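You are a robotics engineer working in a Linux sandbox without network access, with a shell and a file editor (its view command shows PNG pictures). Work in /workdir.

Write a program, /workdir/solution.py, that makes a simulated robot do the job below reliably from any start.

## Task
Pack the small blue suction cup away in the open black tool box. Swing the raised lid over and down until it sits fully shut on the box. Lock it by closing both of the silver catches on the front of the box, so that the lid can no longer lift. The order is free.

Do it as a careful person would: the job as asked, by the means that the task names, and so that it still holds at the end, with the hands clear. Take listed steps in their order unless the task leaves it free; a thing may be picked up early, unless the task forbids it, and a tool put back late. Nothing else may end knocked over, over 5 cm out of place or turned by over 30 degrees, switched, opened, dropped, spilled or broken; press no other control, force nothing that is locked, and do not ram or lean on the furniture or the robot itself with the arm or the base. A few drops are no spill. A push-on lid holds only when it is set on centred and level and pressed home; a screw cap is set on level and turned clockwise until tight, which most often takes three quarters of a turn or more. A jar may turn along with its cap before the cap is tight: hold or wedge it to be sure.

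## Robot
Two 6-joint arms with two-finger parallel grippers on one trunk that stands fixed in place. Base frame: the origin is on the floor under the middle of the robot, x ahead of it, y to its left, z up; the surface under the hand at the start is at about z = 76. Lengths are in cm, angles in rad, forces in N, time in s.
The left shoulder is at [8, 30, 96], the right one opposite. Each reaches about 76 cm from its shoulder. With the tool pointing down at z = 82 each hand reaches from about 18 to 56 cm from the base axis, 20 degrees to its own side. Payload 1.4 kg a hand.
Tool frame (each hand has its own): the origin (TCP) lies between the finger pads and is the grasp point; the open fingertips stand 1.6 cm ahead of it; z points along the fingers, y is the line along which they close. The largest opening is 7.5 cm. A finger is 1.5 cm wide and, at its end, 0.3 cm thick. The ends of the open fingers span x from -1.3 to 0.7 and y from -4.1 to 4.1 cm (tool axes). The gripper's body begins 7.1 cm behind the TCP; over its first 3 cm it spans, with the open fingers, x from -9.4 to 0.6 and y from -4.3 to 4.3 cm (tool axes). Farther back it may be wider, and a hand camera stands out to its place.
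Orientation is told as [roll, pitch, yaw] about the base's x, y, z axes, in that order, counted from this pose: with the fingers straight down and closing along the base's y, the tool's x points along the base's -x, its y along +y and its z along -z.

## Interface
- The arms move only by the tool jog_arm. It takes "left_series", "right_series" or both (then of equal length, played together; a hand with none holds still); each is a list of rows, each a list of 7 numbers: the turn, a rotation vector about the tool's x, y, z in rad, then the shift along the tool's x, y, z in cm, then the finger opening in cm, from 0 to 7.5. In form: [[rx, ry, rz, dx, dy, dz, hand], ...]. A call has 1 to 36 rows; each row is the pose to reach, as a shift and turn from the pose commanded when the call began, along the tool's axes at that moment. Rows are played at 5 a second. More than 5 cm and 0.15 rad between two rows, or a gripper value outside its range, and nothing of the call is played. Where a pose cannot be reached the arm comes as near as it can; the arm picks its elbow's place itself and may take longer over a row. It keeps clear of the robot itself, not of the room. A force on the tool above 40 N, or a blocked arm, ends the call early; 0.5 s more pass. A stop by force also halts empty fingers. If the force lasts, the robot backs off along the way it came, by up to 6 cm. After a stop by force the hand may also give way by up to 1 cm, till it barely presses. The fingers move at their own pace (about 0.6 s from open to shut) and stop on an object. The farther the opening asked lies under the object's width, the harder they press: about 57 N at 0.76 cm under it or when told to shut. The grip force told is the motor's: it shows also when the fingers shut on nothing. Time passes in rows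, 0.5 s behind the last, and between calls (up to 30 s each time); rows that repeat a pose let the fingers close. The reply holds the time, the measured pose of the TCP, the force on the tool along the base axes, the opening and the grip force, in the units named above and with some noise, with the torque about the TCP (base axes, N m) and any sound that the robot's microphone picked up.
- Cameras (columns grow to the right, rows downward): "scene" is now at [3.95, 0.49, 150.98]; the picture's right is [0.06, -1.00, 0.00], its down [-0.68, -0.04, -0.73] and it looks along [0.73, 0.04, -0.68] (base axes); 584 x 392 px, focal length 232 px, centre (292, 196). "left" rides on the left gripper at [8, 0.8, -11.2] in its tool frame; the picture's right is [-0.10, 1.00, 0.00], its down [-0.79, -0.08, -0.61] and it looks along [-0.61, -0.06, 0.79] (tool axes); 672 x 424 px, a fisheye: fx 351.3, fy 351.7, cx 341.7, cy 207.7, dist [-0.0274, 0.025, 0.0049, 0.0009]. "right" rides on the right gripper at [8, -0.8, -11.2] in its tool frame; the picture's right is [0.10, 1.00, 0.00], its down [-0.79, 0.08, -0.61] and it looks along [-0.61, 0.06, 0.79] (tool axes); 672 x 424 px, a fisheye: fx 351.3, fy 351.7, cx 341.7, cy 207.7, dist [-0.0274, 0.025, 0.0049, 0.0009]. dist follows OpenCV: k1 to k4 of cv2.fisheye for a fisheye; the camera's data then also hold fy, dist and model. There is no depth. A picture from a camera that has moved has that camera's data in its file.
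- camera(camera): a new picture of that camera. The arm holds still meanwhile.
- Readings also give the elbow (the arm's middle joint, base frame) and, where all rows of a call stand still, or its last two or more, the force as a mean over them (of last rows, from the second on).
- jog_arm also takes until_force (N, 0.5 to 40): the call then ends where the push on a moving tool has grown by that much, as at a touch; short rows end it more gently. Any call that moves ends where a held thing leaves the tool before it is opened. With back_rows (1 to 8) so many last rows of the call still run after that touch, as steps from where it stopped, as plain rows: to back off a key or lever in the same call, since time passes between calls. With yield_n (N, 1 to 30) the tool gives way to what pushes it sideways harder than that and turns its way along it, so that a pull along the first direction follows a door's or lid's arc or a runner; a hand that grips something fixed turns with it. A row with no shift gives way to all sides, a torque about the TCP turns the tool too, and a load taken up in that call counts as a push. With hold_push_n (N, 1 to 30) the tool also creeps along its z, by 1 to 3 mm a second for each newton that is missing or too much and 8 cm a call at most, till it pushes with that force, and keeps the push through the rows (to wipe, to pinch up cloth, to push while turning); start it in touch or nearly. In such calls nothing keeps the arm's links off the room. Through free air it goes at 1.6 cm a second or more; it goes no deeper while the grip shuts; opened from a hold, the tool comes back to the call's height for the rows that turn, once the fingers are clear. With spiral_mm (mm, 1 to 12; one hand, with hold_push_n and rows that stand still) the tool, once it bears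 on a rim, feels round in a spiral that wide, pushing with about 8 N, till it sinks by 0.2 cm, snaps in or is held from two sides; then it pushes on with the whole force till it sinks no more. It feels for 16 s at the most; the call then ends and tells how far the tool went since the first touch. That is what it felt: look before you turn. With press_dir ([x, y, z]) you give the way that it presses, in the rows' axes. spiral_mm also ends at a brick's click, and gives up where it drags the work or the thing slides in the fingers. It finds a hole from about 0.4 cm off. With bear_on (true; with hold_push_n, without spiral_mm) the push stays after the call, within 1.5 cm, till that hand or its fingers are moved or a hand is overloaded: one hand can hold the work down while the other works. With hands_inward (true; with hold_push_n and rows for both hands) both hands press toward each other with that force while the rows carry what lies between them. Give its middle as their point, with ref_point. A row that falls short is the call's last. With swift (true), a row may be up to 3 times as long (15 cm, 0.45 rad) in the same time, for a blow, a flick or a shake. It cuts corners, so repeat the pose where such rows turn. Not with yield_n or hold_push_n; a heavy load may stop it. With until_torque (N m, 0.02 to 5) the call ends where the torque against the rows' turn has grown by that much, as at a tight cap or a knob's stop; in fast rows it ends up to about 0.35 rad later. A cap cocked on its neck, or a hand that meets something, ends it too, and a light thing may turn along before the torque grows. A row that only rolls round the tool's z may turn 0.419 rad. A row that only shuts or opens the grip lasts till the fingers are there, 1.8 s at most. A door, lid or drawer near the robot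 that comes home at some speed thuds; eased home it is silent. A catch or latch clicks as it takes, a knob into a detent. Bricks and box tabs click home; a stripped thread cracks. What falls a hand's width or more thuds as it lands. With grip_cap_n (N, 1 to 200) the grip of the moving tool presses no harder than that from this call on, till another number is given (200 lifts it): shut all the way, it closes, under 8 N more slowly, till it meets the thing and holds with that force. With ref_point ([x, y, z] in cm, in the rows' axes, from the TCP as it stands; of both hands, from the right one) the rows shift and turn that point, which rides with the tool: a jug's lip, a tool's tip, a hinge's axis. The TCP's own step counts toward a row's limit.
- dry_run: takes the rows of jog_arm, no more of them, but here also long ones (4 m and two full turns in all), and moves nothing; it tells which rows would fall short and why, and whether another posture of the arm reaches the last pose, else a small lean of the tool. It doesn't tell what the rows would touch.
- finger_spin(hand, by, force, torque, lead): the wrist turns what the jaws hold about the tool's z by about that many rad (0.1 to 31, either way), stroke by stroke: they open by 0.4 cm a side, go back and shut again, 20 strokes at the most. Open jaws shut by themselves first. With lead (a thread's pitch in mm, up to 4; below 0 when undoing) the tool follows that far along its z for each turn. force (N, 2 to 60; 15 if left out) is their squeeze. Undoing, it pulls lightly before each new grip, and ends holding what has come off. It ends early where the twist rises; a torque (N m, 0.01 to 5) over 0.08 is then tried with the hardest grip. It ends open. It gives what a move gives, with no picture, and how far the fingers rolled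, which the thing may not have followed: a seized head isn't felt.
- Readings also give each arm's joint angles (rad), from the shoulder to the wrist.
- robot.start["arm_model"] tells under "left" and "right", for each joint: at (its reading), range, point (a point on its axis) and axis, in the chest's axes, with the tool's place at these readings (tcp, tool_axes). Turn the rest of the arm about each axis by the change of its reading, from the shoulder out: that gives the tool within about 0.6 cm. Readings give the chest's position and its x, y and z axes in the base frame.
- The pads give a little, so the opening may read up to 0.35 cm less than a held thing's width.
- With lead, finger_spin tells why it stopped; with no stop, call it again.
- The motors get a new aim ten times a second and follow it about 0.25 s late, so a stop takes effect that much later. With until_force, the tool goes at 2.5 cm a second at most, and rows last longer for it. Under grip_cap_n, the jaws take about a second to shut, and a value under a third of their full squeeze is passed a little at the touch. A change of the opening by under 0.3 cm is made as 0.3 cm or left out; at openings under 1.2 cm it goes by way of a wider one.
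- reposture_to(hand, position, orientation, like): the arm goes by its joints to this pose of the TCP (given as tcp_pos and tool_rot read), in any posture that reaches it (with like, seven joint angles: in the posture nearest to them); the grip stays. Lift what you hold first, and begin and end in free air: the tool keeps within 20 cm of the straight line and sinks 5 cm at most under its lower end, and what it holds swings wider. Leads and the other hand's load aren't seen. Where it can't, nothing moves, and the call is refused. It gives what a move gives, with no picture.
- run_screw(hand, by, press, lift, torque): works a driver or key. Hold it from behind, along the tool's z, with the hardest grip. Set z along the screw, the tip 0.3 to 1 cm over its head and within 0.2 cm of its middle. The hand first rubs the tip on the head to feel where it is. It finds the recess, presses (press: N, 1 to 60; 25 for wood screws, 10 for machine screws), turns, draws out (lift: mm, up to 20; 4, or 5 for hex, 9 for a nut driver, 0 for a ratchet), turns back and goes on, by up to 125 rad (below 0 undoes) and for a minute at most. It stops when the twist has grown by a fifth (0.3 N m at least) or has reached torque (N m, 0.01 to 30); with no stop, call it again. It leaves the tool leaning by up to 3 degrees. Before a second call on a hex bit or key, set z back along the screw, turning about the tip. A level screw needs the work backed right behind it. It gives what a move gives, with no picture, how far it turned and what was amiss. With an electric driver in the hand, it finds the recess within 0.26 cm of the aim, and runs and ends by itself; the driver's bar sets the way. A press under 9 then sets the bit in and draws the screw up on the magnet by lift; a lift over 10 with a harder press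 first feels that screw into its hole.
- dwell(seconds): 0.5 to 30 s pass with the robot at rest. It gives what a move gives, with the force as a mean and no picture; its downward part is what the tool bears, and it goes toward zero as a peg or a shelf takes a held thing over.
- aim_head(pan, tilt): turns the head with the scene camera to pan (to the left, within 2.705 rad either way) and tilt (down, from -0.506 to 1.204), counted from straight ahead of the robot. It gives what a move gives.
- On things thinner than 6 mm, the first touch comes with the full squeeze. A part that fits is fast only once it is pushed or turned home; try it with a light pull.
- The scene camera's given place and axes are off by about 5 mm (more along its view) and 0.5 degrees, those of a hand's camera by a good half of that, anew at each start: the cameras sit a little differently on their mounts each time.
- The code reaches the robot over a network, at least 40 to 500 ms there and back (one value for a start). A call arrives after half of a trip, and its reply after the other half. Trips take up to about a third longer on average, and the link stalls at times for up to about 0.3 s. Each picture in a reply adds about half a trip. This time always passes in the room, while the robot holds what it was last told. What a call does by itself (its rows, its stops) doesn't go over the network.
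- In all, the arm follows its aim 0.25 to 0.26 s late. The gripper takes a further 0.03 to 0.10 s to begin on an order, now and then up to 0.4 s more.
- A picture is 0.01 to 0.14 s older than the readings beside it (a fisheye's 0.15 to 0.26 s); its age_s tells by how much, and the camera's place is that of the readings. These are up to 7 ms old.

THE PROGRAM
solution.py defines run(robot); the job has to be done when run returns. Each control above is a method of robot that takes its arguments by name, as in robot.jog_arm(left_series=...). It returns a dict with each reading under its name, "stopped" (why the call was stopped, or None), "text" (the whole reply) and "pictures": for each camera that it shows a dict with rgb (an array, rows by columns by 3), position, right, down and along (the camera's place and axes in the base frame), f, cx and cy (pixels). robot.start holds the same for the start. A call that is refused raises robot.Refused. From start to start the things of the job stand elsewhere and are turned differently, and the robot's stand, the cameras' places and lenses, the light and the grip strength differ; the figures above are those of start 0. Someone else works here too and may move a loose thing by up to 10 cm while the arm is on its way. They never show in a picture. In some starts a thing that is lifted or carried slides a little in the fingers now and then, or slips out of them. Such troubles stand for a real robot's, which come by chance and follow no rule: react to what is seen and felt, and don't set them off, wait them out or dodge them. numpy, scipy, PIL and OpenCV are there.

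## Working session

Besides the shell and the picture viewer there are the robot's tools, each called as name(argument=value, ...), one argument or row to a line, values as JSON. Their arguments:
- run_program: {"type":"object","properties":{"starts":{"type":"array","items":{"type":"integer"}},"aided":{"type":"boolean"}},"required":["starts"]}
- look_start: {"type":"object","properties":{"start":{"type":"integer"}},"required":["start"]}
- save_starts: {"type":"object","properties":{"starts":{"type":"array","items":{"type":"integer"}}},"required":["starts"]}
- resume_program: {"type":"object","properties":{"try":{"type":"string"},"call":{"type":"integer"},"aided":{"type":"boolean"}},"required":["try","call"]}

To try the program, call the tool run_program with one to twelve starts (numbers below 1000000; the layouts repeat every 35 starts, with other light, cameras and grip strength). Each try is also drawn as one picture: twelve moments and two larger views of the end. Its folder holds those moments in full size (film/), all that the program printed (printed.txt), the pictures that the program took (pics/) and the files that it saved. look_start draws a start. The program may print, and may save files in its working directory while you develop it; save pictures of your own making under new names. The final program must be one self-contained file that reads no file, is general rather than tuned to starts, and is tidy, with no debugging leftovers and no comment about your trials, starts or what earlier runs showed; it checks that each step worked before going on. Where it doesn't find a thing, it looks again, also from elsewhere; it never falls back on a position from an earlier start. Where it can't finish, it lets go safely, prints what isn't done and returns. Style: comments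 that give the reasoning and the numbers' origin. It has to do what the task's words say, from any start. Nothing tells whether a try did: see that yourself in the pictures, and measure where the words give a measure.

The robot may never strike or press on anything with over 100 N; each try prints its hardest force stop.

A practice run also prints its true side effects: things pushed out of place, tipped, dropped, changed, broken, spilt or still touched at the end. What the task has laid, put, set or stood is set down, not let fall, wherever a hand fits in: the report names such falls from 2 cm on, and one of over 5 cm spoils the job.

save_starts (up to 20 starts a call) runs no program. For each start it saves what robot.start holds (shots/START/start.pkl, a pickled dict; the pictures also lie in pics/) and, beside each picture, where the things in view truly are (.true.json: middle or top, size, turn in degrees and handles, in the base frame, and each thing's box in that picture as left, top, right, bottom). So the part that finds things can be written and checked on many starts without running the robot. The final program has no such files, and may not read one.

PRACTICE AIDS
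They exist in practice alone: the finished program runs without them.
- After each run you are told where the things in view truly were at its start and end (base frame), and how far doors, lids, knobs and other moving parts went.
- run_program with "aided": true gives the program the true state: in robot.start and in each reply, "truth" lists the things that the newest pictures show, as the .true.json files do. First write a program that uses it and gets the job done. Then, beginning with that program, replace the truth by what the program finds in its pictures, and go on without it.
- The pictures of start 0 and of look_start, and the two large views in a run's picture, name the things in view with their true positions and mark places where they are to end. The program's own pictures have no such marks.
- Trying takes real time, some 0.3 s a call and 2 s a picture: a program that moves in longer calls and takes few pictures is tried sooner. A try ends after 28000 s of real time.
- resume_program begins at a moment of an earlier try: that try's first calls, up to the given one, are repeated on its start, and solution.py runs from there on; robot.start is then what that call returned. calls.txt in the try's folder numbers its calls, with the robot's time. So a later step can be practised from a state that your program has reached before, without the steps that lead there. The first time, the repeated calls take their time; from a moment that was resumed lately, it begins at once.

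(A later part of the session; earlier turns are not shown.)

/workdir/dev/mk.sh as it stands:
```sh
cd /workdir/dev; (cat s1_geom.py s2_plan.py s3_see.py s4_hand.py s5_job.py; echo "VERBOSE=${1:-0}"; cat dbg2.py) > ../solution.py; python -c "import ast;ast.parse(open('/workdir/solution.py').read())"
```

```bash
cd /workdir/dev; cat s4_hand.py
```

```text
# ---------------------------------------------------------------------------
# One arm
# ---------------------------------------------------------------------------

class Load:
    """The cup as it sits in the fingers when they take it in a given posture, all in tool axes."""

    def __init__(self, cup, chain, joints):
        (tcp,), (axes,), _ = chain.real(joints[None])
        self.knob, self.up, self.knob_height = (cup.knob - tcp) @ axes, UP @ axes, cup.knob_height
        self.spheres = np.c_[(cup.spheres()[:, :3] - tcp) @ axes, cup.spheres()[:, 3]]


class Hand:
    """An arm's readings and moves."""

    def __init__(self, robot, side):
        self.robot, self.side, self.chain = robot, side, Chain(robot.start, side)
        self.read(robot.start)
        self.opening, self.load = min(OPEN, self.width), None

    def read(self, reply):
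        self.joints = np.array(reply[self.side + "_joint angles"])[self.chain.used]
        self.width = reply[self.side + "_width"]

    def spheres(self):
        return np.vstack([hand_spheres(self.width), self.load.spheres]) if self.load else hand_spheres(self.opening)

    def poses(self):
        return Poses(self.chain, self.joints, self.spheres())

    def solids(self):
        """This arm as an obstacle for the other: gripper, camera and forearm."""
        p = self.poses()
        return ([block(p.point([-4.0, 0, -7.0])[0], p.axes[0], [5.0, 3 + self.opening / 2, 8.5]),
                 block(p.point([5.0, 0, -11.8])[0], p.axes[0], [5.5, 2.0, 2.0])]
                + [block(centre, np.eye(3), [3.3] * 3) for centre in p.centres[0, -7:]])

    def jog(self, rows, **options):
        series = np.c_[rows, [self.opening] * len(rows)].tolist()
        reply = self.robot.jog_arm(**{self.side + "_series": series}, **options)
        self.read(reply)
        return reply

    def grip(self, opening, **options):
        """Move the fingers only. Under a force cap they need a second, which is five rows."""
        self.opening = opening
        return self.jog(np.zeros((5, 6)), **options)

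    def follow(self, path, step=3.0):
        """Play a joint path at step cm a row, and return the last reply.

        The robot adds the rows to its last command, while they are counted
        here from the readings. So each move also makes up for the soft arm's
        lag and sag in the move before.
        """
        fine = np.vstack([self.joints, subdivided(np.vstack([self.joints, path]), 0.02)])
        tcp, axes, _ = self.chain.as_read(fine)
        swings = np.linalg.norm(turn_of(axes[1:] @ axes[:-1].transpose(0, 2, 1)), axis=1)
        rows_needed = np.maximum(np.linalg.norm(np.diff(tcp, axis=0), axis=1) / step, swings / 0.12)
        progress = np.r_[0, np.cumsum(rows_needed + 1e-6)]
        marks = np.linspace(0, progress[-1], 2 + int(progress[-1]))
        tcp, axes, _ = self.chain.as_read(np.column_stack([np.interp(marks, progress, q) for q in fine.T]))
        # 25 rows of 0.12 rad keep a call's rotation vectors under half a turn.
        for k in range(0, len(marks) - 1, 25):
            part = slice(k + 1, k + 26)
            reply = self.jog(np.c_[turn_of(axes[k].T @ axes[part]), (tcp[part] - tcp[k]) @ axes[k]])
            if reply["stopped"] or "out of reach" in reply["text"]:
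                break
        return reply

    def miss(self, goal):
        return np.linalg.norm(np.diff(self.chain.as_read(np.array([self.joints, goal]))[0], axis=0))

    def settle(self, goal, within):
        """Nudge the arm through its joints' friction. A miss of 2.5 cm is no lag: something is in the way."""
        for _ in range(3):
            if within < self.miss(goal) < 2.5:
                self.follow([goal], 1.0)

    def lost_load(self):
        # The thinnest part of the cup, its stem, is 0.9 cm thick; the pads give 0.35.
        return self.load is not None and self.width < 0.4

    def travel(self, goal, solids):
        """Go through free air to a posture; False if the arm did not get there."""
        path = route(self.chain, self.joints, goal, self.spheres(), solids)
        if path is not None:
            self.follow(path)
        return self.miss(goal) < 2.5

    def corrected(self, sight):
        """A picture of this hand's camera, taken from where the arm is believed to be."""
        (tcp,), (axes,), _ = self.chain.as_read(self.joints[None])
        real = self.poses()
        return sight.moved(np.r_[turn_of(real.axes[0] @ axes.T), real.tcp[0] - tcp], tcp)

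    def take_picture(self):
        # The picture is a quarter second older than its readings, so the arm must have come to rest.
        self.read(self.robot.dwell(seconds=0.5))
        sight = Sight(self.robot.camera(camera=self.side)["pictures"][self.side])
        (tcp,), (axes,), _ = self.chain.as_read(self.joints[None])
        sight.cover_fingers(tcp, axes, self.width)
        return sight


# ---------------------------------------------------------------------------
# Plans: each gives a joint path for one skill, and its cost
# ---------------------------------------------------------------------------

def heading_of(target):
    """The heading in which the left arm reaches for a point."""
    return np.degrees(np.arctan2(target[1] - 30, target[0] - 6))


def plan_view(hand, target, axes, in_hand, solids):
    """A posture that has the target at a given place in front of the fingers."""
    def wishes(p):
        return [p.point(in_hand) - target, 5 * (p.axes - axes).reshape(-1, 9), p.crowding(solids, 4.0)]
    return best_path(hand.chain, [reach(hand.chain, target - axes @ in_hand, axes)], 1, hand.spheres(), wishes)


def up_in_tool(tilt):
    return np.array([-np.sin(np.radians(tilt)), 0.0, -np.cos(np.radians(tilt))])


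def plan_grasp(hand, cup, tilt, solids, guess=None):
    """Come at the knob along the fingers, from 10 cm away, with the jaws closing level and across its axis."""
    # The middle of the pads is 3 mm off the TCP. The knob may sit up to 8 mm nearer the
    # fingertips where room is short, and does so when it lies, to clear the table.
    ahead = np.array([10.0, 6.5, 3.5, 0.0])[:, None] * UP + [-0.3, 0, 0]
    least = 0.0 if cup.heading is None else 0.7
    firm = np.array([[0.3, 2, 1], [0.5, 3, 1], [2, 4, 3], [6, 6, 8]])

    def wishes(p):
        off = np.einsum("ni,nij->nj", cup.knob - p.tcp, p.axes) - ahead[p.knot]
        return [firm[p.knot] * (off - np.clip(off[:, 2:], least, 0.8) * UP), off[:, 2] - least,
                10 * (p.axes[:, 2] - up_in_tool(tilt)), 5 * p.y @ cup.axis,
                p.crowding(solids, 2.5, 1.0), p.crowding(TABLE_TOP, 2.0, -0.3)]

    # What lies between the open fingers' tall wedges, a flap for one, would be clamped as they shut.
    spheres = hand_spheres(GRASP_OPENING, 1.5)
    if guess is not None:
        return optimise(hand.chain, guess, spheres, wishes)
    headings = heading_of(cup.knob) + np.array([-60, -10, 40])
    if cup.heading is not None:
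        headings = (cup.heading + np.array([0, 180]) + 180) % 360 - 180
    seeds = [reach(hand.chain, cup.knob + 3 * UP, tool_axes(heading, tilt)) for heading in headings]
    return best_path(hand.chain, seeds, len(ahead), spheres, wishes)


def plan_place(hand, box, load, solids, guess=None):
    """Lower the cup from above the rim onto the middle part of the box's floor, just as it was on the table."""
    heights = np.array([13.5, 9.0, 5.0, 2.0, 0.0]) + FLOOR + load.knob_height
    upright = np.array([3, 4, 5, 7, 10])

    def wishes(p):
        place = box.local(p.point(load.knob))
        beyond = place[:, :2] - np.clip(place[:, :2], [-12, -4], [12, 4])
        over_floor = p.gaps(TABLE_TOP)[:, p.behind > 7] - FLOOR
        return [4 * (place[:, 2] - heights[p.knot]), 2 * beyond, 0.1 * place[:, :2],
                upright[p.knot, None] * (p.axes[:, 2] - load.up),
                p.crowding(solids, 3.0), np.maximum(0, 2.5 - over_floor)]

    spheres = np.vstack([hand_spheres(GRASP_OPENING), load.spheres])
    if guess is not None:
        return optimise(hand.chain, guess, spheres, wishes, 8.0)
    tilt = np.degrees(np.arctan2(-load.up[0], -load.up[2]))
    seeds = [reach(hand.chain, box.at([x, 0, 6]), tool_axes(box.yaw - 10, tilt)) for x in (-8, 2)]
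    return best_path(hand.chain, seeds, len(heights), spheres, wishes, 8.0)


def plan_push(hand, box, angles, solids):
    """The right fingertips follow a point on the lid's top, near its free edge and beside its handle."""
    targets = np.array([box.on_lid(angle, [-14, 17, LID_DEPTH]) for angle in angles])
    lid, normals = box.lid(np.minimum(angles, LID_OPEN)), box.lid_axes(np.minimum(angles, 95))[:, :, 2]

    def wishes(p):
        return [3 * (p.point(TIP) - targets[p.knot]), 1.5 * (p.z + normals[p.knot]),
                p.crowding(lid, 3.0, -1.0), p.crowding(solids)]

    seeds = [reach(hand.chain, targets[1], tool_axes(box.yaw + 40, 70))]
    return best_path(hand.chain, seeds, len(angles), hand_spheres(0), wishes)


def plan_support(hand, box, angles, depths, solids):
    """The shut left fingers lie flat under the middle of the lid's front rim, reaching in by the given depths."""
    rims, lid = np.array([box.on_lid(angle, [0, LID_REACH, 0]) for angle in angles]), box.lid(angles)
    # They slope down by 25 degrees while the lid is high, as the wrist needs. At the end
    # they slope by about their own taper, so that the lid slides down to their very tips.
    slopes = -np.sin(np.radians(np.clip(angles / 2, 12, 25)))

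    def wishes(p):
        way = p.z @ box.axes
        along = depths[p.knot] / np.maximum(0.3, np.hypot(way[:, 1], way[:, 2]))
        off = (p.point(TIP) - along[:, None] * p.z - rims[p.knot]) @ box.axes
        return [4 * off[:, 1:], off[:, 0] - np.clip(off[:, 0], -5, 4), 8 * (way[:, 2] - slopes[p.knot]),
                4 * np.maximum(0, way[:, 1] + 0.85), 8 * p.x[:, 2],
                p.crowding(box.body() + lid, 2.5, -2.5), p.crowding(solids, 2.5)]

    seeds = [reach(hand.chain, rims[0], tool_axes(box.yaw - 60, 75, -90))]
    return best_path(hand.chain, seeds, len(angles), hand_spheres(0), wishes)


def plan_catch(hand, box, which, angle, solids):
    """The shut left fingertips go under a flap, swing it up about its pivot, press it and draw back."""
    # 3.8 cm from the pivot gives good leverage and leaves 1.3 cm to the flap's end.
    # At 0.9 cm from the flap's middle plane the fingertips touch it.
    steps = ([(angle + 15, 1.5, 8.0), (angle + 15, 1.5, 5.0), (angle + 15, 1.2, 3.8)]
             + [(a, 0.9, 3.8) for a in np.linspace(angle, 0, 9)[1:]] + [(0, 0.2, 3.8), (0, 8.0, 3.0)])
    targets = np.array([box.on_flap(which, a, [0, out, radius]) for a, out, radius in steps])
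    flap = box.flap(which, np.minimum([a for a, _, _ in steps], angle))

    def wishes(p):
        return [4 * (p.point([0, 0, 1.1]) - targets[p.knot]), 3 * (p.z @ box.axes[:, 1] + 1),
                p.crowding(box.body() + box.lid(0.0) + flap, 2.5, -0.8), p.crowding(solids, 2.5)]

    seeds = [reach(hand.chain, targets[0], tool_axes(box.yaw - 45, 65, roll)) for roll in (-60, 0, 60)]
    return best_path(hand.chain, seeds, len(steps), hand_spheres(0), wishes, 8.0)


def plan_clearing(hand, solids):
    """The nearest posture that keeps 8 cm from everything."""
    return optimise(hand.chain, [hand.joints], hand.spheres(), lambda p: [p.crowding(solids, 8.0)], 6.0, hand.joints)
```

```bash
cd /workdir/dev; cat s5_job.py
```

```text
# ---------------------------------------------------------------------------
# The job
# ---------------------------------------------------------------------------

# Head aims (pan, tilt in rad): the middle of the table, then each side of it.
HEAD_AIMS = [(0.0, 0.85), (0.4, 0.8), (-0.4, 0.8)]
# Views of the left hand: a point in the box's frame, and the tool's heading and tilt.
FRONT_VIEW = ([-2, 12, 10], -45, 40)
SEARCH_VIEWS = [([-4, 22, 4], -20, 30), ([2, 0, 6], -10, 20), ([-10, 0, 6], -40, 5), ([-12, 14, 4], -80, 45),
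                ([10, 14, 4], -55, 50), ([-8, 34, 4], 20, 25), ([-24, 10, 4], -80, 25)]
# Costs of a plan: 30 means grazing a wall, 200 missing the mark by 2 cm.
TIGHT_PLAN, HOPELESS_PLAN = 30, 200
# The lid's centre of mass passes over its hinge at about 68 degrees; from there on it falls by
# itself. So the left fingers wait at 62, and the right ones push well past that as the left give way.
PUSH_ANGLES = np.array([128.0, 115, 105, 95, 85, 78, 71, 64, 57, 51])
SUPPORT_ANGLES = np.array([62.0, 62, 55, 48, 40, 30, 20, 12, 6, 3, 1.4, 1.2, 4.5, 8])
SUPPORT_DEPTHS = np.array([-4.0] + [2.5] * 8 + [1.5, 0.5, -1, -2.5, -6])


class Job:
    """The steps of the job, and what is known about the things on the table."""

    def __init__(self, robot):
        self.robot, self.left, self.right = robot, Hand(robot, "left"), Hand(robot, "right")
        self.box, self.cup, self.grasp_path = None, None, None
        self.lid, self.catches = LID_OPEN, [CATCH_OPEN, CATCH_OPEN]

    def box_solids(self):
        body = self.box.walls() if self.lid else self.box.body()
        return body + self.box.lid(self.lid) + self.box.flaps(self.catches)

    def around(self, hand):
        """The obstacles of a hand, but for the table and the cup."""
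        return self.box_solids() + ROOM + (self.right if hand is self.left else self.left).solids()

    def travel(self, hand, goal):
        """Go to a posture, unless the load is lost on the way. If held up, look whether the box has moved."""
        for _ in range(2):
            cup = self.cup.solids() if self.cup and not hand.load else []
            if hand.travel(goal, self.around(hand) + TABLE_TOP + cup) or hand.lost_load():
                return
            self.survey()
        raise Trouble(f"the {hand.side} arm finds no free way")

    # -- Looking ------------------------------------------------------------

    def survey(self, lids=None):
        """Find the box anew with the scene camera, as someone may have moved it. Returns the matched picture.

        lids are the angles that the lid may have, if that is in doubt.
        """
        for pan, tilt in HEAD_AIMS:
            reply = self.robot.aim_head(pan=pan, tilt=tilt)
            sight = Sight(self.robot.camera(camera="scene")["pictures"]["scene"])
            for hand in (self.left, self.right):
                hand.read(reply)
                sight.cover_arm(hand.poses())
            fits = [(lid, *fit_box(sight, guess, lid, self.catches)) for lid in lids or [self.lid]
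                    for guess in search_box(sight, lid, self.catches) + ([self.box] if self.box else [])]
            lid, box, matched, fit = max(fits, key=lambda entry: merit(entry[3]))
            dbg('survey', lid, box.origin[:2], box.yaw, len(fit), fit.mean(), self.box and box.apart(self.box), np.array([merit(f[3]) for f in fits]).round())
            if len(fit) > 60 and fit.mean() > GOOD_FIT:
                self.lid = lid
                # The left arm is matched to the estimate in use, so a change within this fit's noise is left out.
                if self.box is None or box.apart(self.box) > 1.5:
                    self.box = box
                    self.left.chain.doubt[6:8, 6:8] += np.eye(2)
                return matched
        raise Trouble("the tool box is not to be seen")

    def look(self):
        """A picture from the left hand, and whether it shows the box where expected. If so, the arm's error is measured."""
        hand = self.left
        picture = hand.take_picture()
        sight, tcp = hand.corrected(picture), hand.poses().tcp[0]
        slopes = hand.chain.error_map(hand.joints)
        doubt = slopes @ hand.chain.doubt @ slopes.T + np.diag([0.02] * 3 + [0.4] * 3) ** 2
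        outline = box_outline(self.box, self.lid, self.catches)
        twist = fit_outline(sight, outline, tcp, doubt, (45, 20, 10, 6))
        fit = agreement(sight.moved(twist, tcp), outline)
        matched = len(fit) > 50 and fit.mean() > GOOD_FIT
        dbg('look', np.degrees(twist[:3]), twist[3:], len(fit), len(fit) and fit.mean())
        if matched:
            hand.chain.learn(hand.joints, twist)
        return hand.corrected(picture), matched

    def go_to_view(self, point, heading, tilt):
        """Bring a point of the box's frame into the left camera's view, 30 cm from the lens and clear of the fingers."""
        path, _ = plan_view(self.left, self.box.at(point), tool_axes(self.box.yaw + heading, tilt),
                            np.array([-5.0, 0, 17]), self.around(self.left) + TABLE_TOP)
        self.travel(self.left, path[0])

    def match_arm(self):
        """Measure the left arm's error against the front of the box."""
        point, heading, tilt = FRONT_VIEW
        for swing in (0, -15, 15):
            self.go_to_view(point, heading + swing, tilt)
            sight, matched = self.look()
            if matched:
                return sight
            self.survey()
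        raise Trouble("the left hand's camera cannot make out the tool box")

    def cup_in(self, sight):
        cup = find_cup(sight, self.box, self.box_solids())
        dbg('cup', cup and (cup.knob, cup.heading))
        return cup

    def search_cup(self):
        """Find the cup with the left hand's camera, beginning where the scene camera points."""
        self.cup = guess_cup(self.survey(), self.box)
        views = [(self.box.local(self.cup.knob), heading_of(self.cup.knob) - 15, 35)] if self.cup else []
        cup = self.cup_in(self.match_arm())
        for view in views + SEARCH_VIEWS:
            if cup is None:
                self.go_to_view(*view)
                cup = self.cup_in(self.look()[0])
        if cup is None:
            raise Trouble("the suction cup is not to be seen")
        self.cup = cup

    # -- The cup ------------------------------------------------------------

    def pack_cup(self):
        self.cup = guess_cup(self.survey(), self.box)
        self.park_right()
        set_down, tried = False, []
        for _ in range(7):
            self.search_cup()
            inside = self.box.holds(self.cup.knob)
            if inside and set_down:
                break
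            # A cup that has slipped and fallen into the box is taken up again too, if the hand has room there.
            cost, tilt, path = self.choose_grasp(tried)
            if cost > (TIGHT_PLAN if inside else HOPELESS_PLAN):
                break
            if self.pick_cup(tilt, path, tried):
                set_down = self.place_cup()
                if set_down and self.cup and self.box.holds(self.cup.knob):
                    break
        else:
            self.search_cup()
        if not self.box.holds(self.cup.knob):
            raise Trouble("the hand cannot get hold of the suction cup")
        self.cup = None

    def park_right(self):
        """Bring the right hand behind the lid, out of the left one's way. Returns its path for tipping the lid."""
        path, _ = plan_push(self.right, self.box, PUSH_ANGLES, self.box.body() + ROOM + TABLE_TOP)
        self.travel(self.right, path[0])
        self.right.grip(0.0, grip_cap_n=20)
        return path

    def choose_grasp(self, tried):
        """The cost, tilt and path of the best grasp. Tilts that were tried before come second."""
        hand, solids, plans = self.left, self.around(self.left), []
        # The tilt must also suit the way down into the box. Beyond 55 degrees the camera would touch the table.
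        for tilt in (0, 15, 30, 40, 48, 55):
            path, cost = plan_grasp(hand, self.cup, tilt, solids)
            cost += plan_place(hand, self.box, Load(self.cup, hand.chain, path[-1]), solids)[1]
            plans.append((cost + 3 * tried.count(tilt), tilt, path))
        dbg('grasp plan', *min(plans, key=lambda plan: plan[0])[1::-1])
        return min(plans, key=lambda plan: plan[0])

    def pick_cup(self, tilt, path, tried):
        """Take the cup by its knob. False if it was not where expected or did not come along."""
        hand, solids = self.left, self.around(self.left)
        hand.opening = GRASP_OPENING
        self.travel(hand, path[0])
        # Look from 10 and from 3.5 cm. If the cup has been moved, the grasp is planned afresh.
        for knot, way_on, slack in ((0, slice(1, 3), 2.5), (2, slice(3, 4), 1.5)):
            cup = self.cup_in(self.look()[0])
            if cup is None or np.linalg.norm(cup.knob - self.cup.knob) > slack:
                hand.follow(path[knot::-1], 1.5)
                return False
            self.cup = cup
            path, _ = plan_grasp(hand, cup, tilt, solids, path)
            hand.follow(path[way_on], 1.0)
            hand.settle(path[way_on][-1], 0.2)
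        self.grasp_path = np.vstack([path[:-1], hand.joints])
        tried.append(tilt)
        dbg('grasp')
        # 25 N is far more than its weight needs, and leaves a reserve against slipping.
        hand.grip(0.0, grip_cap_n=25)
        hand.load = Load(self.cup, hand.chain, hand.joints)
        dbg('gripped', hand.width)
        # Anything wider than the knob is not the cup, and must not be pulled.
        if hand.lost_load() or hand.width > 2 * KNOB_RADIUS + 0.3:
            self.let_go()
        hand.follow(path[-2::-1], 1.5)
        dbg('lifted', hand.width, dbg_pic(hand))
        if hand.lost_load():
            self.let_go()
        return hand.load is not None

    def let_go(self):
        self.left.load = None
        self.left.grip(GRASP_OPENING)

    def place_cup(self):
        """Set the held cup down in the box and look at it there. False if it slipped out on the way."""
        hand, planned_for = self.left, None
        # Look once more from above the box, in case it was moved while the arm was on its way.
        while planned_for is not self.box and not hand.lost_load():
            planned_for = self.box
            path, cost = plan_place(hand, self.box, hand.load, self.around(hand))
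            dbg('place plan', cost)
            self.travel(hand, path[0])
            self.survey()
        if hand.lost_load():
            self.let_go()
            return False
        # Stretched out over the box, the arm is off by other amounts than in front of it.
        self.look()
        path, _ = plan_place(hand, self.box, hand.load, self.around(hand), path)
        hand.follow(path[:-1], 1.5)
        hand.follow(path[-1:], 0.6)
        dbg('placed', hand.width)
        set_down = not hand.lost_load()
        self.let_go()
        hand.follow(path[-2:1:-1], 1.5)
        self.cup = self.cup_in(hand.corrected(hand.take_picture()))
        hand.follow(path[1::-1], 1.5)
        return set_down

    # -- The lid ------------------------------------------------------------

    def shut_lid(self):
        self.left.grip(0.0)
        for _ in range(4):
            self.match_arm()
            self.lower_lid()
            self.survey([0.0, LID_OPEN])
            if self.lid == 0:
                return
        raise Trouble("the lid would not come down")

    def lower_lid(self):
        """The right hand tips the lid onto the left fingers, which let it down and slide out from under it."""
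        left, right = self.left, self.right

        def support_path():
            solids = self.box.flaps(self.catches) + ROOM + TABLE_TOP
            return plan_support(left, self.box, SUPPORT_ANGLES, SUPPORT_DEPTHS, solids)[0]

        push = self.park_right()
        self.travel(left, support_path()[0])
        self.look()
        planned_for = self.box
        self.survey()
        if self.box is not planned_for:
            return
        support = support_path()
        left.follow(support[1:2], 1.5)
        left.settle(support[1], 0.3)
        right.follow(push[1:7], 1.0)
        right.follow(push[7:8], 0.5)
        dbg('pushed')
        for stage in (0, 1):
            left.follow([support[2 + stage]], 1.0)
            right.follow([push[8 + stage]], 0.5)
        dbg('tipped')
        left.follow(support[4:8], 1.0)
        left.follow(support[8:10], 0.6)
        dbg('low')
        # Drawn out slowly, the tapered fingers let the lid sink to about 6 mm over the rim. If they get
        # clamped between the two they drag the light box along, so their way rises again once they should be out.
        left.follow(support[10:13], 0.25)
        dbg('lower')
        left.follow(support[13:], 1.0)
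        right.follow(push[-2::-1])
        dbg('down')

    # -- The catches --------------------------------------------------------

    def close_catches(self):
        for _ in range(4):
            for which in np.flatnonzero(self.catches):
                self.swing_flap(which)
            # From straight ahead an open flap shows only its edge, so they are checked from the side.
            sight = self.match_arm()
            self.catches = [self.flap_angle(sight, which) for which in (0, 1)]
            if not any(self.catches):
                return
        raise Trouble("a catch would not close")

    def swing_flap(self, which):
        hand = self.left
        self.travel(hand, self.catch_path(which)[-1])
        if not self.look()[1]:
            self.survey()
            self.match_arm()
        path = self.catch_path(which)
        self.travel(hand, path[0])
        hand.follow(path[1:3], 1.0)
        hand.settle(path[2], 0.3)
        # Each short stretch makes up for the lag of the one before. Near the end the flap snaps home.
        for stretch in (path[3:5], path[5:7], path[7:9], path[9:11], path[11:12]):
            if "click" in hand.follow(stretch, 0.5)["text"]:
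                self.catches[which] = 0.0
                break
            dbg('swing', hand.miss(stretch[-1]))
        hand.follow(path[-1:], 1.5)

    def catch_path(self, which):
        solids = self.box.flap(1 - which, self.catches[1 - which]) + ROOM + TABLE_TOP + self.right.solids()
        path, cost = plan_catch(self.left, self.box, which, self.catches[which], solids)
        dbg('catch plan', cost)
        return path

    def flap_angle(self, sight, which):
        """The angle at which a flap is seen to stand open, else 0. Under 25 degrees it would have snapped shut."""
        def fit_at(angle):
            catches = [angle if part == which else known for part, known in enumerate(self.catches)]
            return agreement(sight, box_outline(self.box, self.lid, catches), which)
        angle = max(np.arange(25, CATCH_OPEN + 1, 5), key=lambda angle: merit(fit_at(angle)))
        fit = fit_at(angle)
        dbg('angle', which, angle, len(fit), len(fit) and fit.mean())
        if len(fit) < 15:
            return self.catches[which]
        # It takes a clear picture of an open flap to overrule its click, and a clear lack of one to do without.
        return angle if fit.mean() > GOOD_FIT + (-0.1 if self.catches[which] else 0.1) else 0.0

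    # -- The end ------------------------------------------------------------

    def stand_clear(self):
        """Put the cup back if it is still held, and draw both hands away from everything."""
        if self.left.load:
            self.travel(self.left, self.grasp_path[0])
            self.left.follow(self.grasp_path[1:], 1.0)
            self.let_go()
            self.left.follow(self.grasp_path[-2::-1], 1.5)
        for hand in (self.left, self.right):
            self.travel(hand, plan_clearing(hand, self.around(hand) + TABLE_TOP)[0][0])


def run(robot):
    job = Job(robot)
    steps = [("pack the suction cup", job.pack_cup), ("shut the lid", job.shut_lid),
             ("close the catches", job.close_catches)]
    try:
        while steps:
            steps[0][1]()
            steps.pop(0)
    except (Trouble, robot.Refused) as trouble:
        print(f"Stopped: {trouble}. Not done: {', '.join(name for name, _ in steps)}.")
    try:
        if job.box:
            job.stand_clear()
    except (Trouble, robot.Refused) as trouble:
        print(f"Not done: moving the hands clear ({trouble}).")
```

```bash
cd /workdir/dev; sh mk.sh 3; cat brief.py; wc -l ../solution.py
```

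```text
import sys,glob,re
for d in sorted(glob.glob('/workdir/runs/%03d_*'%int(sys.argv[1])),key=lambda d:int(d.split('start')[1])):
    L=open(d+'/notes.txt').read().split('\n');out=[]
    looks=[float(l.split()[-1]) for l in L if ' look ' in l];sv=[float(re.sub(r'\[.*?\]','X',l).split()[6]) for l in L if ' survey ' in l]
    for l in L:
        w=l.split()
        if len(w)<2:continue
        t=l.split('|')[1].split() if '|' in l else None
        if w[1]=='cup':out.append('cup'+('-' if w[2]=='None' else '' if 'None)' in l else '(lying)'))
        if w[1]=='grasp' and w[2]=='plan':out.append(f'g{w[3]}/{w[4]}')
        if w[1] in('gripped','lifted','placed'):out.append(w[1][0].upper()+w[2])
        if w[1] in('pushed','tipped','low','lower') and t:out.append(w[1][0]+t[2])
        if w[1]=='placed' and t:out.append(t[1])
        if w[1]=='!':out.append(l.split('!')[1].strip().replace("['heard: ",'<').replace("']",'>')[:90])
        if w[1]=='DROPPED':out.append('DROP')
        if w[1]=='angle':out.append(f'a{w[3][:-3]}:{w[4]}:{w[5]}')
    print(d.split('/')[-1],' '.join(out),f'| looks {len(looks)} min {min(looks,default=0)} surveys {len(sv)} min {min(sv,default=0)}',open(d+'/printed.txt').read().strip()[:200])
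1348 ../solution.py
```

run_program(
  starts=[66,73,75,17,21],
  aided=true,
)

```text
start 66: the program ran to its end; ended at 231 s after 132 calls; force stops 0; side effects: none; picture: runs/017_start66/film.png
truly, at the start (base frame, cm): suction cup middle [40.6, 20.9, 78.1], turned -161.0 degrees; tool box middle [60.8, -5.5, 82.1], turned -180.0 degrees; tool box lid middle [60.9, -22.9, 97.9], turned to 105.0 degrees (shut 0.0, open 105.0); tool box left catch middle [71.9, 8.4, 85.4], turned to 100.0 degrees (shut 0.0, open 100.0); tool box right catch middle [49.5, 8.3, 85.4], turned to 100.0 degrees (shut 0.0, open 100.0); picture frame strut middle [57.5, -67.6, 79.8], turned to 0.0 degrees (shut -88.0, open 0.0); picture frame middle [65.3, -67.6, 81.8], turned 90.0 degrees
truly, at the end (base frame, cm): tool box middle [60.8, -5.5, 82.2], turned -180.0 degrees; tool box lid middle [60.8, -5.2, 92.6], turned to -0.0 degrees (shut 0.0, open 105.0); tool box left catch middle [72.0, 5.8, 88.6], turned to 0.0 degrees (shut 0.0, open 100.0); tool box right catch middle [49.6, 5.7, 88.6], turned to 0.0 degrees (shut 0.0, open 100.0); picture frame strut middle [57.5, -67.6, 79.8], turned to 0.0 degrees (shut -88.0, open 0.0); picture frame middle [65.3, -67.6, 81.8], turned 90.0 degrees
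truly, parts that move: tool box lid turns from 0 (shut) to 105 (open) degrees: 105 at the start, -0 to 105 on the way, -0 at the end; tool box left catch turns from 0 (shut) to 100 (open) degrees: 100 at the start, -0 to 100 on the way, 0 at the end; tool box right catch turns from 0 (shut) to 100 (open) degrees: 100 at the start, -0 to 100 on the way, 0 at the end; picture frame strut turns from -88 (shut) to 0 (open) degrees: 0 at the start, 0 to 0 on the way, 0 at the end; screwdriver swivel cap turns from 0 (shut) to 360 (open) degrees: -0 at the start, -0 to -0 on the way, -0 at the end; sprung arm of the tweezers turns from 4 (shut) to 0 (open) degrees: 4.2 at the start, 4.2 to 4.2 on the way, 4.2 at the end

start 73: the program ran to its end; ended at 178 s after 103 calls; force stops 0; side effects: suction cup was dropped, not set down; suction cup was let fall 16 cm into its place; picture: runs/017_start73/film.png
truly, at the start (base frame, cm): suction cup middle [42.5, 9.7, 78.1], turned -112.0 degrees; tool box middle [62.0, -5.0, 82.1], turned -180.0 degrees; tool box lid middle [62.0, -22.4, 97.9], turned to 105.0 degrees (shut 0.0, open 105.0); tool box left catch middle [73.2, 8.8, 85.4], turned to 100.0 degrees (shut 0.0, open 100.0); tool box right catch middle [50.8, 8.8, 85.4], turned to 100.0 degrees (shut 0.0, open 100.0); picture frame strut middle [62.5, -67.6, 79.8], turned to 0.0 degrees (shut -88.0, open 0.0)
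truly, at the end (base frame, cm): tool box middle [62.0, -5.0, 82.2], turned 180.0 degrees; tool box lid middle [62.0, -4.6, 92.6], turned to -0.0 degrees (shut 0.0, open 105.0); tool box left catch middle [73.2, 6.2, 88.6], turned to 0.1 degrees (shut 0.0, open 100.0); tool box right catch middle [50.8, 6.3, 88.6], turned to 0.0 degrees (shut 0.0, open 100.0); picture frame strut middle [62.5, -67.6, 79.8], turned to 0.0 degrees (shut -88.0, open 0.0)
truly, parts that move: tool box lid turns from 0 (shut) to 105 (open) degrees: 105 at the start, -0 to 105 on the way, -0 at the end; tool box left catch turns from 0 (shut) to 100 (open) degrees: 100 at the start, 0.1 to 100 on the way, 0.1 at the end; tool box right catch turns from 0 (shut) to 100 (open) degrees: 100 at the start, 0 to 100 on the way, 0 at the end; picture frame strut turns from -88 (shut) to 0 (open) degrees: 0 at the start, 0 to 0 on the way, 0 at the end; screwdriver swivel cap turns from 0 (shut) to 360 (open) degrees: -0 at the start, -0 to -0 on the way, -0 at the end

start 75: the program ran to its end; ended at 108 s after 59 calls; force stops 0; side effects: suction cup was dropped, not set down; suction cup was let fall 15 cm into its place; picture: runs/017_start75/film.png
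truly, at the start (base frame, cm): suction cup middle [42.5, 24.8, 78.1], turned 174.0 degrees; tool box middle [57.0, -5.0, 82.1], turned -180.0 degrees; tool box lid middle [57.0, -22.4, 97.9], turned to 105.0 degrees (shut 0.0, open 105.0); tool box left catch middle [68.2, 8.8, 85.4], turned to 100.0 degrees (shut 0.0, open 100.0); tool box right catch middle [45.8, 8.8, 85.4], turned to 100.0 degrees (shut 0.0, open 100.0); picture frame strut middle [57.5, -67.6, 79.8], turned to 0.0 degrees (shut -88.0, open 0.0)
truly, at the end (base frame, cm): suction cup middle [61.2, -4.2, 77.8], turned -121.0 degrees; tool box middle [57.0, -5.0, 82.2], turned -180.0 degrees; tool box lid middle [57.0, -22.4, 97.9], turned to 105.0 degrees (shut 0.0, open 105.0); tool box left catch middle [68.2, 8.8, 85.4], turned to 100.0 degrees (shut 0.0, open 100.0); tool box right catch middle [45.8, 8.8, 85.4], turned to 100.0 degrees (shut 0.0, open 100.0); picture frame strut middle [57.5, -67.6, 79.8], turned to 0.0 degrees (shut -88.0, open 0.0)
truly, parts that move: tool box lid turns from 0 (shut) to 105 (open) degrees: 105 at the start, 105 to 105 on the way, 105 at the end; tool box left catch turns from 0 (shut) to 100 (open) degrees: 100 at the start, 100 to 100 on the way, 100 at the end; tool box right catch turns from 0 (shut) to 100 (open) degrees: 100 at the start, 100 to 100 on the way, 100 at the end; picture frame strut turns from -88 (shut) to 0 (open) degrees: 0 at the start, 0 to 0 on the way, 0 at the end
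Stopped: the suction cup is not to be seen. Not done: pack the suction cup, shut the lid, close the catches.

start 17: the program ran to its end; ended at 183 s after 109 calls; force stops 0; side effects: suction cup was dropped, not set down; suction cup was let fall 13 cm into its place; picture: runs/017_start17/film.png
truly, at the start (base frame, cm): suction cup middle [36.0, 16.9, 78.1], turned 147.0 degrees; tool box middle [53.8, -7.5, 82.1], turned -179.0 degrees; tool box lid middle [54.0, -24.9, 97.9], turned to 105.0 degrees (shut 0.0, open 105.0); tool box left catch middle [64.8, 6.5, 85.4], turned to 100.0 degrees (shut 0.0, open 100.0); tool box right catch middle [42.4, 6.2, 85.4], turned to 100.0 degrees (shut 0.0, open 100.0); picture frame strut middle [57.5, -67.6, 79.8], turned to 0.0 degrees (shut -88.0, open 0.0); picture frame middle [65.3, -67.6, 81.8], turned 90.0 degrees
truly, at the end (base frame, cm): suction cup middle [43.6, 15.8, 77.4], turned 177.0 degrees; tool box middle [53.8, -7.5, 82.1], turned -179.0 degrees; tool box lid middle [54.0, -24.9, 97.9], turned to 105.0 degrees (shut 0.0, open 105.0); tool box left catch middle [64.8, 6.5, 85.4], turned to 100.0 degrees (shut 0.0, open 100.0); tool box right catch middle [42.4, 6.2, 85.4], turned to 100.0 degrees (shut 0.0, open 100.0); picture frame middle [65.3, -67.6, 81.8], turned 90.0 degrees
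truly, parts that move: tool box lid turns from 0 (shut) to 105 (open) degrees: 105 at the start, 105 to 105 on the way, 105 at the end; tool box left catch turns from 0 (shut) to 100 (open) degrees: 100 at the start, 100 to 100 on the way, 100 at the end; tool box right catch turns from 0 (shut) to 100 (open) degrees: 100 at the start, 100 to 100 on the way, 100 at the end; picture frame strut turns from -88 (shut) to 0 (open) degrees: 0 at the start, 0 to 0 on the way, 0 at the end
Stopped: the hand cannot get hold of the suction cup. Not done: pack the suction cup, shut the lid, close the catches.

start 21: the program ran to its end; ended at 196 s after 102 calls; force stops 0; side effects: suction cup was dropped, not set down; suction cup was let fall 14 cm into its place; picture: runs/017_start21/film.png
truly, at the start (base frame, cm): suction cup middle [36.6, 13.4, 78.1], turned 149.0 degrees; tool box middle [52.0, -5.0, 82.1], turned -180.0 degrees; tool box lid middle [52.0, -22.4, 97.9], turned to 105.0 degrees (shut 0.0, open 105.0); tool box left catch middle [63.2, 8.8, 85.4], turned to 100.0 degrees (shut 0.0, open 100.0); tool box right catch middle [40.8, 8.8, 85.4], turned to 100.0 degrees (shut 0.0, open 100.0); picture frame strut middle [52.5, -67.6, 79.8], turned to 0.0 degrees (shut -88.0, open 0.0); warming plate middle [73.5, 55.0, 79.4], turned 90.0 degrees; picture frame middle [60.3, -67.6, 81.8], turned 90.0 degrees
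truly, at the end (base frame, cm): tool box middle [52.0, -5.0, 82.2], turned 180.0 degrees; tool box lid middle [52.0, -4.6, 92.6], turned to -0.0 degrees (shut 0.0, open 105.0); tool box left catch middle [63.2, 6.3, 88.6], turned to 0.1 degrees (shut 0.0, open 100.0); tool box right catch middle [40.8, 6.3, 88.6], turned to 0.0 degrees (shut 0.0, open 100.0); picture frame strut middle [52.5, -67.6, 79.8], turned to 0.0 degrees (shut -88.0, open 0.0)
truly, parts that move: tool box lid turns from 0 (shut) to 105 (open) degrees: 105 at the start, -0 to 105 on the way, -0 at the end; tool box left catch turns from 0 (shut) to 100 (open) degrees: 100 at the start, 0.1 to 100 on the way, 0.1 at the end; tool box right catch turns from 0 (shut) to 100 (open) degrees: 100 at the start, 0 to 100 on the way, 0 at the end; picture frame strut turns from -88 (shut) to 0 (open) degrees: 0 at the start, 0 to 0 on the way, 0 at the end; screwdriver swivel cap turns from 0 (shut) to 360 (open) degrees: -0 at the start, -0 to -0 on the way, -0 at the end
```

```bash
cd /workdir/dev; python brief.py 17; for s in 17 75; do echo == $s; cut -c1-200 ../runs/017_start$s/notes.txt; done
```

```text
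017_start17 cup- cup g48/1.63 cup cup G1.36 L1.39 DROP cup- cup(lying) g40/1.80 cup- cup- cup(lying) g40/1.80 cup- cup- cup(lying) g40/1.81 cup- cup- cup(lying) g40/1.80 cup- cup- cup(lying) g40/1.80 cup- cup- cup(lying) g40/1.80 cup- cup- cup(lying) | looks 24 min 0.72 surveys 10 min 0.77 Stopped: the hand cannot get hold of the suction cup. Not done: pack the suction cup, shut the lid, close the catches.
017_start21 cup- cup g48/1.78 cup cup G1.46 L1.46 DROP cup- cup- cup- cup(lying) g55/154.08 p63.7 t49.3 l4.6 l-0.0 <click> <click> a25:27:0.26 a35:27:0.36 | looks 13 min 0.64 surveys 6 min 0.79 
017_start66 cup- cup g48/1.42 cup cup cup- cup g48/1.42 cup cup G1.40 DROP L0.00 cup- cup g55/1.78 cup cup G1.40 L1.40 P1.40 [60.4,-4.6,79.0] cup p65.2 t50.6 l3.8 <thud> l-0.0 <click> <click> a25:27:0.30 a35:27:0.39 | looks 18 min 0.6 surveys 7 min 0.73 
017_start73 cup- cup g48/1.72 cup cup G1.42 L1.42 DROP cup- cup- cup- cup(lying) g30/71.30 p65.4 t50.9 l5.8 l-0.0 <click> <click> a65:27:0.28 a35:27:0.39 | looks 13 min 0.67 surveys 6 min 0.75 
017_start75 cup- cup g40/1.53 cup cup G1.44 L1.44 DROP cup- cup- cup- cup- cup- cup- cup- cup- cup- | looks 13 min 0.66 surveys 4 min 0.78 Stopped: the suction cup is not to be seen. Not done: pack the suction cup, shut the lid, close the catches.
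== 17
2 survey 105.00 [54.09 -7.52] 0.69 387 0.77 None [142.  18.  19.]
6 survey 105.00 [54.12 -7.59] 0.72 390 0.77 0.09 [143.  20.  20. 139.]
9 look [-2.25  1.91  1.9 ] [-0.34  0.97  0.45] 238 0.80
9 cup None | [53.8,-7.5,82.1] [36.0,16.9,78.1] 105.0 100.0 100.0
12 look [ 0.1  -0.34  0.1 ] [ 0.04 -0.48  0.12] 183 0.81
12 cup ([36.05 17.15 79.89] None) | [53.8,-7.5,82.1] [36.0,16.9,78.1] 105.0 100.0 100.0
12 grasp plan 48 1.63 | [53.8,-7.5,82.1] [36.0,16.9,78.1] 105.0 100.0 100.0
15 look [ 0.92 -0.44  0.2 ] [ 0.21 -0.13 -0.17] 209 0.73
15 cup ([35.95 16.53 79.88] None) | [53.8,-7.5,82.1] [36.0,16.9,78.1] 105.0 100.0 100.0
18 look [ 0.21 -0.14  0.32] [ 0.19 -0.01 -0.21] 75 0.81
18 cup ([36.06 16.49 79.76] None) | [53.8,-7.5,82.1] [36.0,16.9,78.1] 105.0 100.0 100.0
19 grasp | [53.8,-7.5,82.1] [36.0,16.9,78.1] 105.0 100.0 100.0
20 gripped 1.36 | [53.8,-7.5,82.1] [36.1,16.9,78.1] 105.0 100.0 100.0
21 lifted 1.39 None | [53.8,-7.5,82.1] [36.5,23.8,84.6] 105.0 100.0 100.0
21 place plan 1.29 | [53.8,-7.5,82.1] [36.5,23.8,84.6] 105.0 100.0 100.0
21 DROPPED 13 | [53.8,-7.5,82.1] [36.5,23.8,84.6] 105.0 100.0 100.0
24 survey 105.00 [54.  -7.5] 0.78 325 0.77 0.11 [122.  26.  29. 121.]
27 survey 105.00 [54.18 -7.31] 0.74 323 0.77 0.23 [120.  26. -38. 119.]
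30 look [-0.18  0.85 -0.54] [-0.46  0.26 -0.03] 237 0.78
30 cup None | [53.8,-7.5,82.1] [43.6,15.8,77.4] 105.0 100.0 100.0
33 look [-0.27 -0.28 -0.39] [-0.06  0.11 -0.06] 150 0.73
33 cup ([43.41 14.64 76.97] 257.52) | [53.8,-7.5,82.1] [43.6,15.8,77.4] 105.0 100.0 100.0
33 grasp plan 40 1.80 | [53.8,-7.5,82.1] [43.6,15.8,77.4] 105.0 100.0 100.0
36 look [ 0.54  0.09 -0.05] [ 0.56 -0.29  0.05] 219 0.77
36 cup None | [53.8,-7.5,82.1] [43.6,15.8,77.4] 105.0 100.0 100.0
39 survey 105.00 [54.21 -7.61] 0.73 390 0.77 0.16 [142.  17.  21. 143.]
42 look [-0.07  0.47  0.09] [-0.41  0.41  0.  ] 245 0.77
42 cup None | [53.8,-7.5,82.1] [43.6,15.8,77.4] 105.0 100.0 100.0
45 look [-0.25 -0.45 -0.46] [-0.07 -0.03 -0.06] 142 0.73
45 cup ([43.27 14.95 77.17] 257.81) | [53.8,-7.5,82.1] [43.6,15.8,77.4] 105.0 100.0 100.0
45 grasp plan 40 1.80 | [53.8,-7.5,82.1] [43.6,15.8,77.4] 105.0 100.0 100.0
48 look [ 0.67 -0.04  0.24] [ 0.42 -0.35  0.09] 209 0.76
48 cup None | [53.8,-7.5,82.1] [43.6,15.8,77.4] 105.0 100.0 100.0
51 survey 105.00 [54.16 -7.52] 0.72 389 0.77 0.07 [144.  18.  19. 143.]
54 look [-0.05  0.61  0.03] [-0.3   0.38 -0.07] 240 0.77
54 cup None | [53.8,-7.5,82.1] [43.6,15.8,77.4] 105.0 100.0 100.0
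57 look [-0.29 -0.31 -0.51] [-0.12 -0.08 -0.03] 148 0.74
57 cup ([43.39 14.85 77.09] 257.72) | [53.8,-7.5,82.1] [43.6,15.8,77.4] 105.0 100.0 100.0
57 grasp plan 40 1.81 | [53.8,-7.5,82.1] [43.6,15.8,77.4] 105.0 100.0 100.0
60 look [ 0.39 -0.1   0.22] [ 0.46 -0.23 -0.03] 215 0.77
60 cup None | [53.8,-7.5,82.1] [43.6,15.8,77.4] 105.0 100.0 100.0
63 survey 105.00 [54.07 -7.57] 0.77 390 0.77 0.09 [143.  19.  20. 144.]
66 look [0.   0.52 0.14] [-0.3   0.33  0.02] 242 0.76
66 cup None | [53.8,-7.5,82.1] [43.6,15.8,77.4] 105.0 100.0 100.0
69 look [-0.24 -0.26 -0.26] [-0.15 -0.15  0.03] 148 0.72
69 cup ([43.54 14.57 76.89] 257.21) | [53.8,-7.5,82.1] [43.6,15.8,77.4] 105.0 100.0 100.0
69 grasp plan 40 1.80 | [53.8,-7.5,82.1] [43.6,15.8,77.4] 105.0 100.0 100.0
72 look [ 0.15 -0.04  0.18] [ 0.46 -0.2  -0.19] 214 0.77
72 cup None | [53.8,-7.5,82.1] [43.6,15.8,77.4] 105.0 100.0 100.0
75 survey 105.00 [54.08 -7.32] 0.76 385 0.77 0.22 [141.  20.  18. 139.]
78 look [0.23 0.24 0.3 ] [-0.31  0.27  0.09] 246 0.77
78 cup None | [53.8,-7.5,82.1] [43.6,15.8,77.4] 105.0 100.0 100.0
81 look [-0.14 -0.42 -0.57] [-0.13  0.12  0.07] 147 0.74
81 cup ([43.37 14.74 77.06] 257.22) | [53.8,-7.5,82.1] [43.6,15.8,77.4] 105.0 100.0 100.0
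81 grasp plan 40 1.80 | [53.8,-7.5,82.1] [43.6,15.8,77.4] 105.0 100.0 100.0
84 look [ 0.41 -0.07  0.25] [ 0.5  -0.4  -0.09] 213 0.75
84 cup None | [53.8,-7.5,82.1] [43.6,15.8,77.4] 105.0 100.0 100.0
87 survey 105.00 [54.06 -7.43] 0.78 389 0.77 0.12 [143.  18.  21. 142.]
90 look [0.09 0.48 0.2 ] [-0.36  0.49  0.02] 245 0.77
90 cup None | [53.8,-7.5,82.1] [43.6,15.8,77.4] 105.0 100.0 100.0
93 look [-0.13 -0.37 -0.54] [-0.15 -0.05  0.1 ] 147 0.74
93 cup ([43.43 14.76 77.04] 257.84) | [53.8,-7.5,82.1] [43.6,15.8,77.4] 105.0 100.0 100.0
93 grasp plan 40 1.80 | [53.8,-7.5,82.1] [43.6,15.8,77.4] 105.0 100.0 100.0
96 look [0.19 0.02 0.23] [ 0.47 -0.31 -0.2 ] 211 0.77
96 cup None | [53.8,-7.5,82.1] [43.6,15.8,77.4] 105.0 100.0 100.0
99 survey 105.00 [54.2  -7.62] 0.75 390 0.77 0.17 [144.  21.  18. 144.]
102 look [0.03 0.43 0.31] [-0.23  0.15 -0.01] 247 0.78
102 cup None | [53.8,-7.5,82.1] [43.6,15.8,77.4] 105.0 100.0 100.0
105 look [-0.14 -0.42 -0.47] [-0.27  0.21  0.11] 141 0.72
105 cup ([43.39 14.8  77.01] 257.67) | [53.8,-7.5,82.1] [43.6,15.8,77.4] 105.0 100.0 100.0
107 end | [53.8,-7.5,82.1] [43.6,15.8,77.4] 105.0 100.0 100.0
== 75
2 survey 105.00 [56.85 -4.33] 0.13 369 0.79 None [145.  37.  12.]
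6 survey 105.00 [56.71 -4.18] 0.09 386 0.80 0.21 [154.  40. -33. 152.]
9 look [ 1.92 -2.56  1.26] [-0.47  1.02  0.58] 257 0.80
9 cup None | [57.0,-5.0,82.1] [42.5,24.8,78.1] 105.0 100.0 100.0
12 look [ 0.49 -0.11 -0.62] [0.19 0.22 0.54] 206 0.70
12 cup ([42.11 25.94 80.23] None) | [57.0,-5.0,82.1] [42.5,24.8,78.1] 105.0 100.0 100.0
12 grasp plan 40 1.53 | [57.0,-5.0,82.1] [42.5,24.8,78.1] 105.0 100.0 100.0
15 look [ 0.66 -0.41  0.05] [ 0.3  -0.3  -0.51] 190 0.81
15 cup ([42.16 25.68 80.16] None) | [57.0,-5.0,82.1] [42.5,24.8,78.1] 105.0 100.0 100.0
19 look [ 0.28 -0.43  0.59] [ 0.05 -0.13 -0.21] 146 0.72
19 cup ([42.28 25.37 79.92] None) | [57.0,-5.0,82.1] [42.5,24.8,78.1] 105.0 100.0 100.0
20 grasp | [57.0,-5.0,82.1] [42.5,24.8,78.1] 105.0 100.0 100.0
21 gripped 1.44 | [57.0,-5.0,82.1] [42.5,24.8,78.1] 105.0 100.0 100.0
22 lifted 1.44 None | [57.0,-5.0,82.1] [41.7,31.0,85.2] 105.0 100.0 100.0
22 place plan 1.23 | [57.0,-5.0,82.1] [41.7,31.0,85.2] 105.0 100.0 100.0
22 DROPPED 15 | [57.0,-5.0,82.1] [41.7,31.0,85.2] 105.0 100.0 100.0
25 survey 105.00 [56.58 -4.15] 0.16 303 0.78 0.33 [116.  39. -29. 116.]
28 survey 105.00 [56.55 -4.29] 0.36 302 0.79 0.33 [116.  39. -33. 117.]
31 look [-0.19  0.57 -0.26] [-0.55  0.2  -0.1 ] 241 0.78
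31 cup None | [57.0,-5.0,82.2] [61.2,-4.2,77.8] 105.0 100.0 100.0
34 look [-0.29  0.46 -0.36] [-0.02 -0.07 -0.18] 221 0.72
34 cup None | [57.0,-5.0,82.2] [61.2,-4.2,77.8] 105.0 100.0 100.0
37 look [-0.02  0.06 -0.26] [-0.16  0.08  0.31] 242 0.78
37 cup None | [57.0,-5.0,82.2] [61.2,-4.2,77.8] 105.0 100.0 100.0
40 look [-0.37  0.01  0.19] [ 0.06 -0.35 -0.51] 151 0.66
40 cup None | [57.0,-5.0,82.2] [61.2,-4.2,77.8] 105.0 100.0 100.0
43 look [0.05 0.01 0.42] [0.16 0.13 0.23] 233 0.68
43 cup None | [57.0,-5.0,82.2] [61.2,-4.2,77.8] 105.0 100.0 100.0
46 look [ 0.93 -0.08  0.24] [ 0.1  -0.03  0.32] 197 0.78
46 cup None | [57.0,-5.0,82.2] [61.2,-4.2,77.8] 105.0 100.0 100.0
49 look [0.11 0.36 0.01] [-0.12  0.15 -0.28] 250 0.75
49 cup None | [57.0,-5.0,82.2] [61.2,-4.2,77.8] 105.0 100.0 100.0
52 look [-0.86 -0.09 -0.21] [-0.19 -0.01 -0.06] 187 0.83
52 cup None | [57.0,-5.0,82.2] [61.2,-4.2,77.8] 105.0 100.0 100.0
55 look [ 0.03 -0.19 -0.24] [0.23 0.58 0.2 ] 232 0.82
55 cup None | [57.0,-5.0,82.2] [61.2,-4.2,77.8] 105.0 100.0 100.0
57 end | [57.0,-5.0,82.2] [61.2,-4.2,77.8] 105.0 100.0 100.0
```

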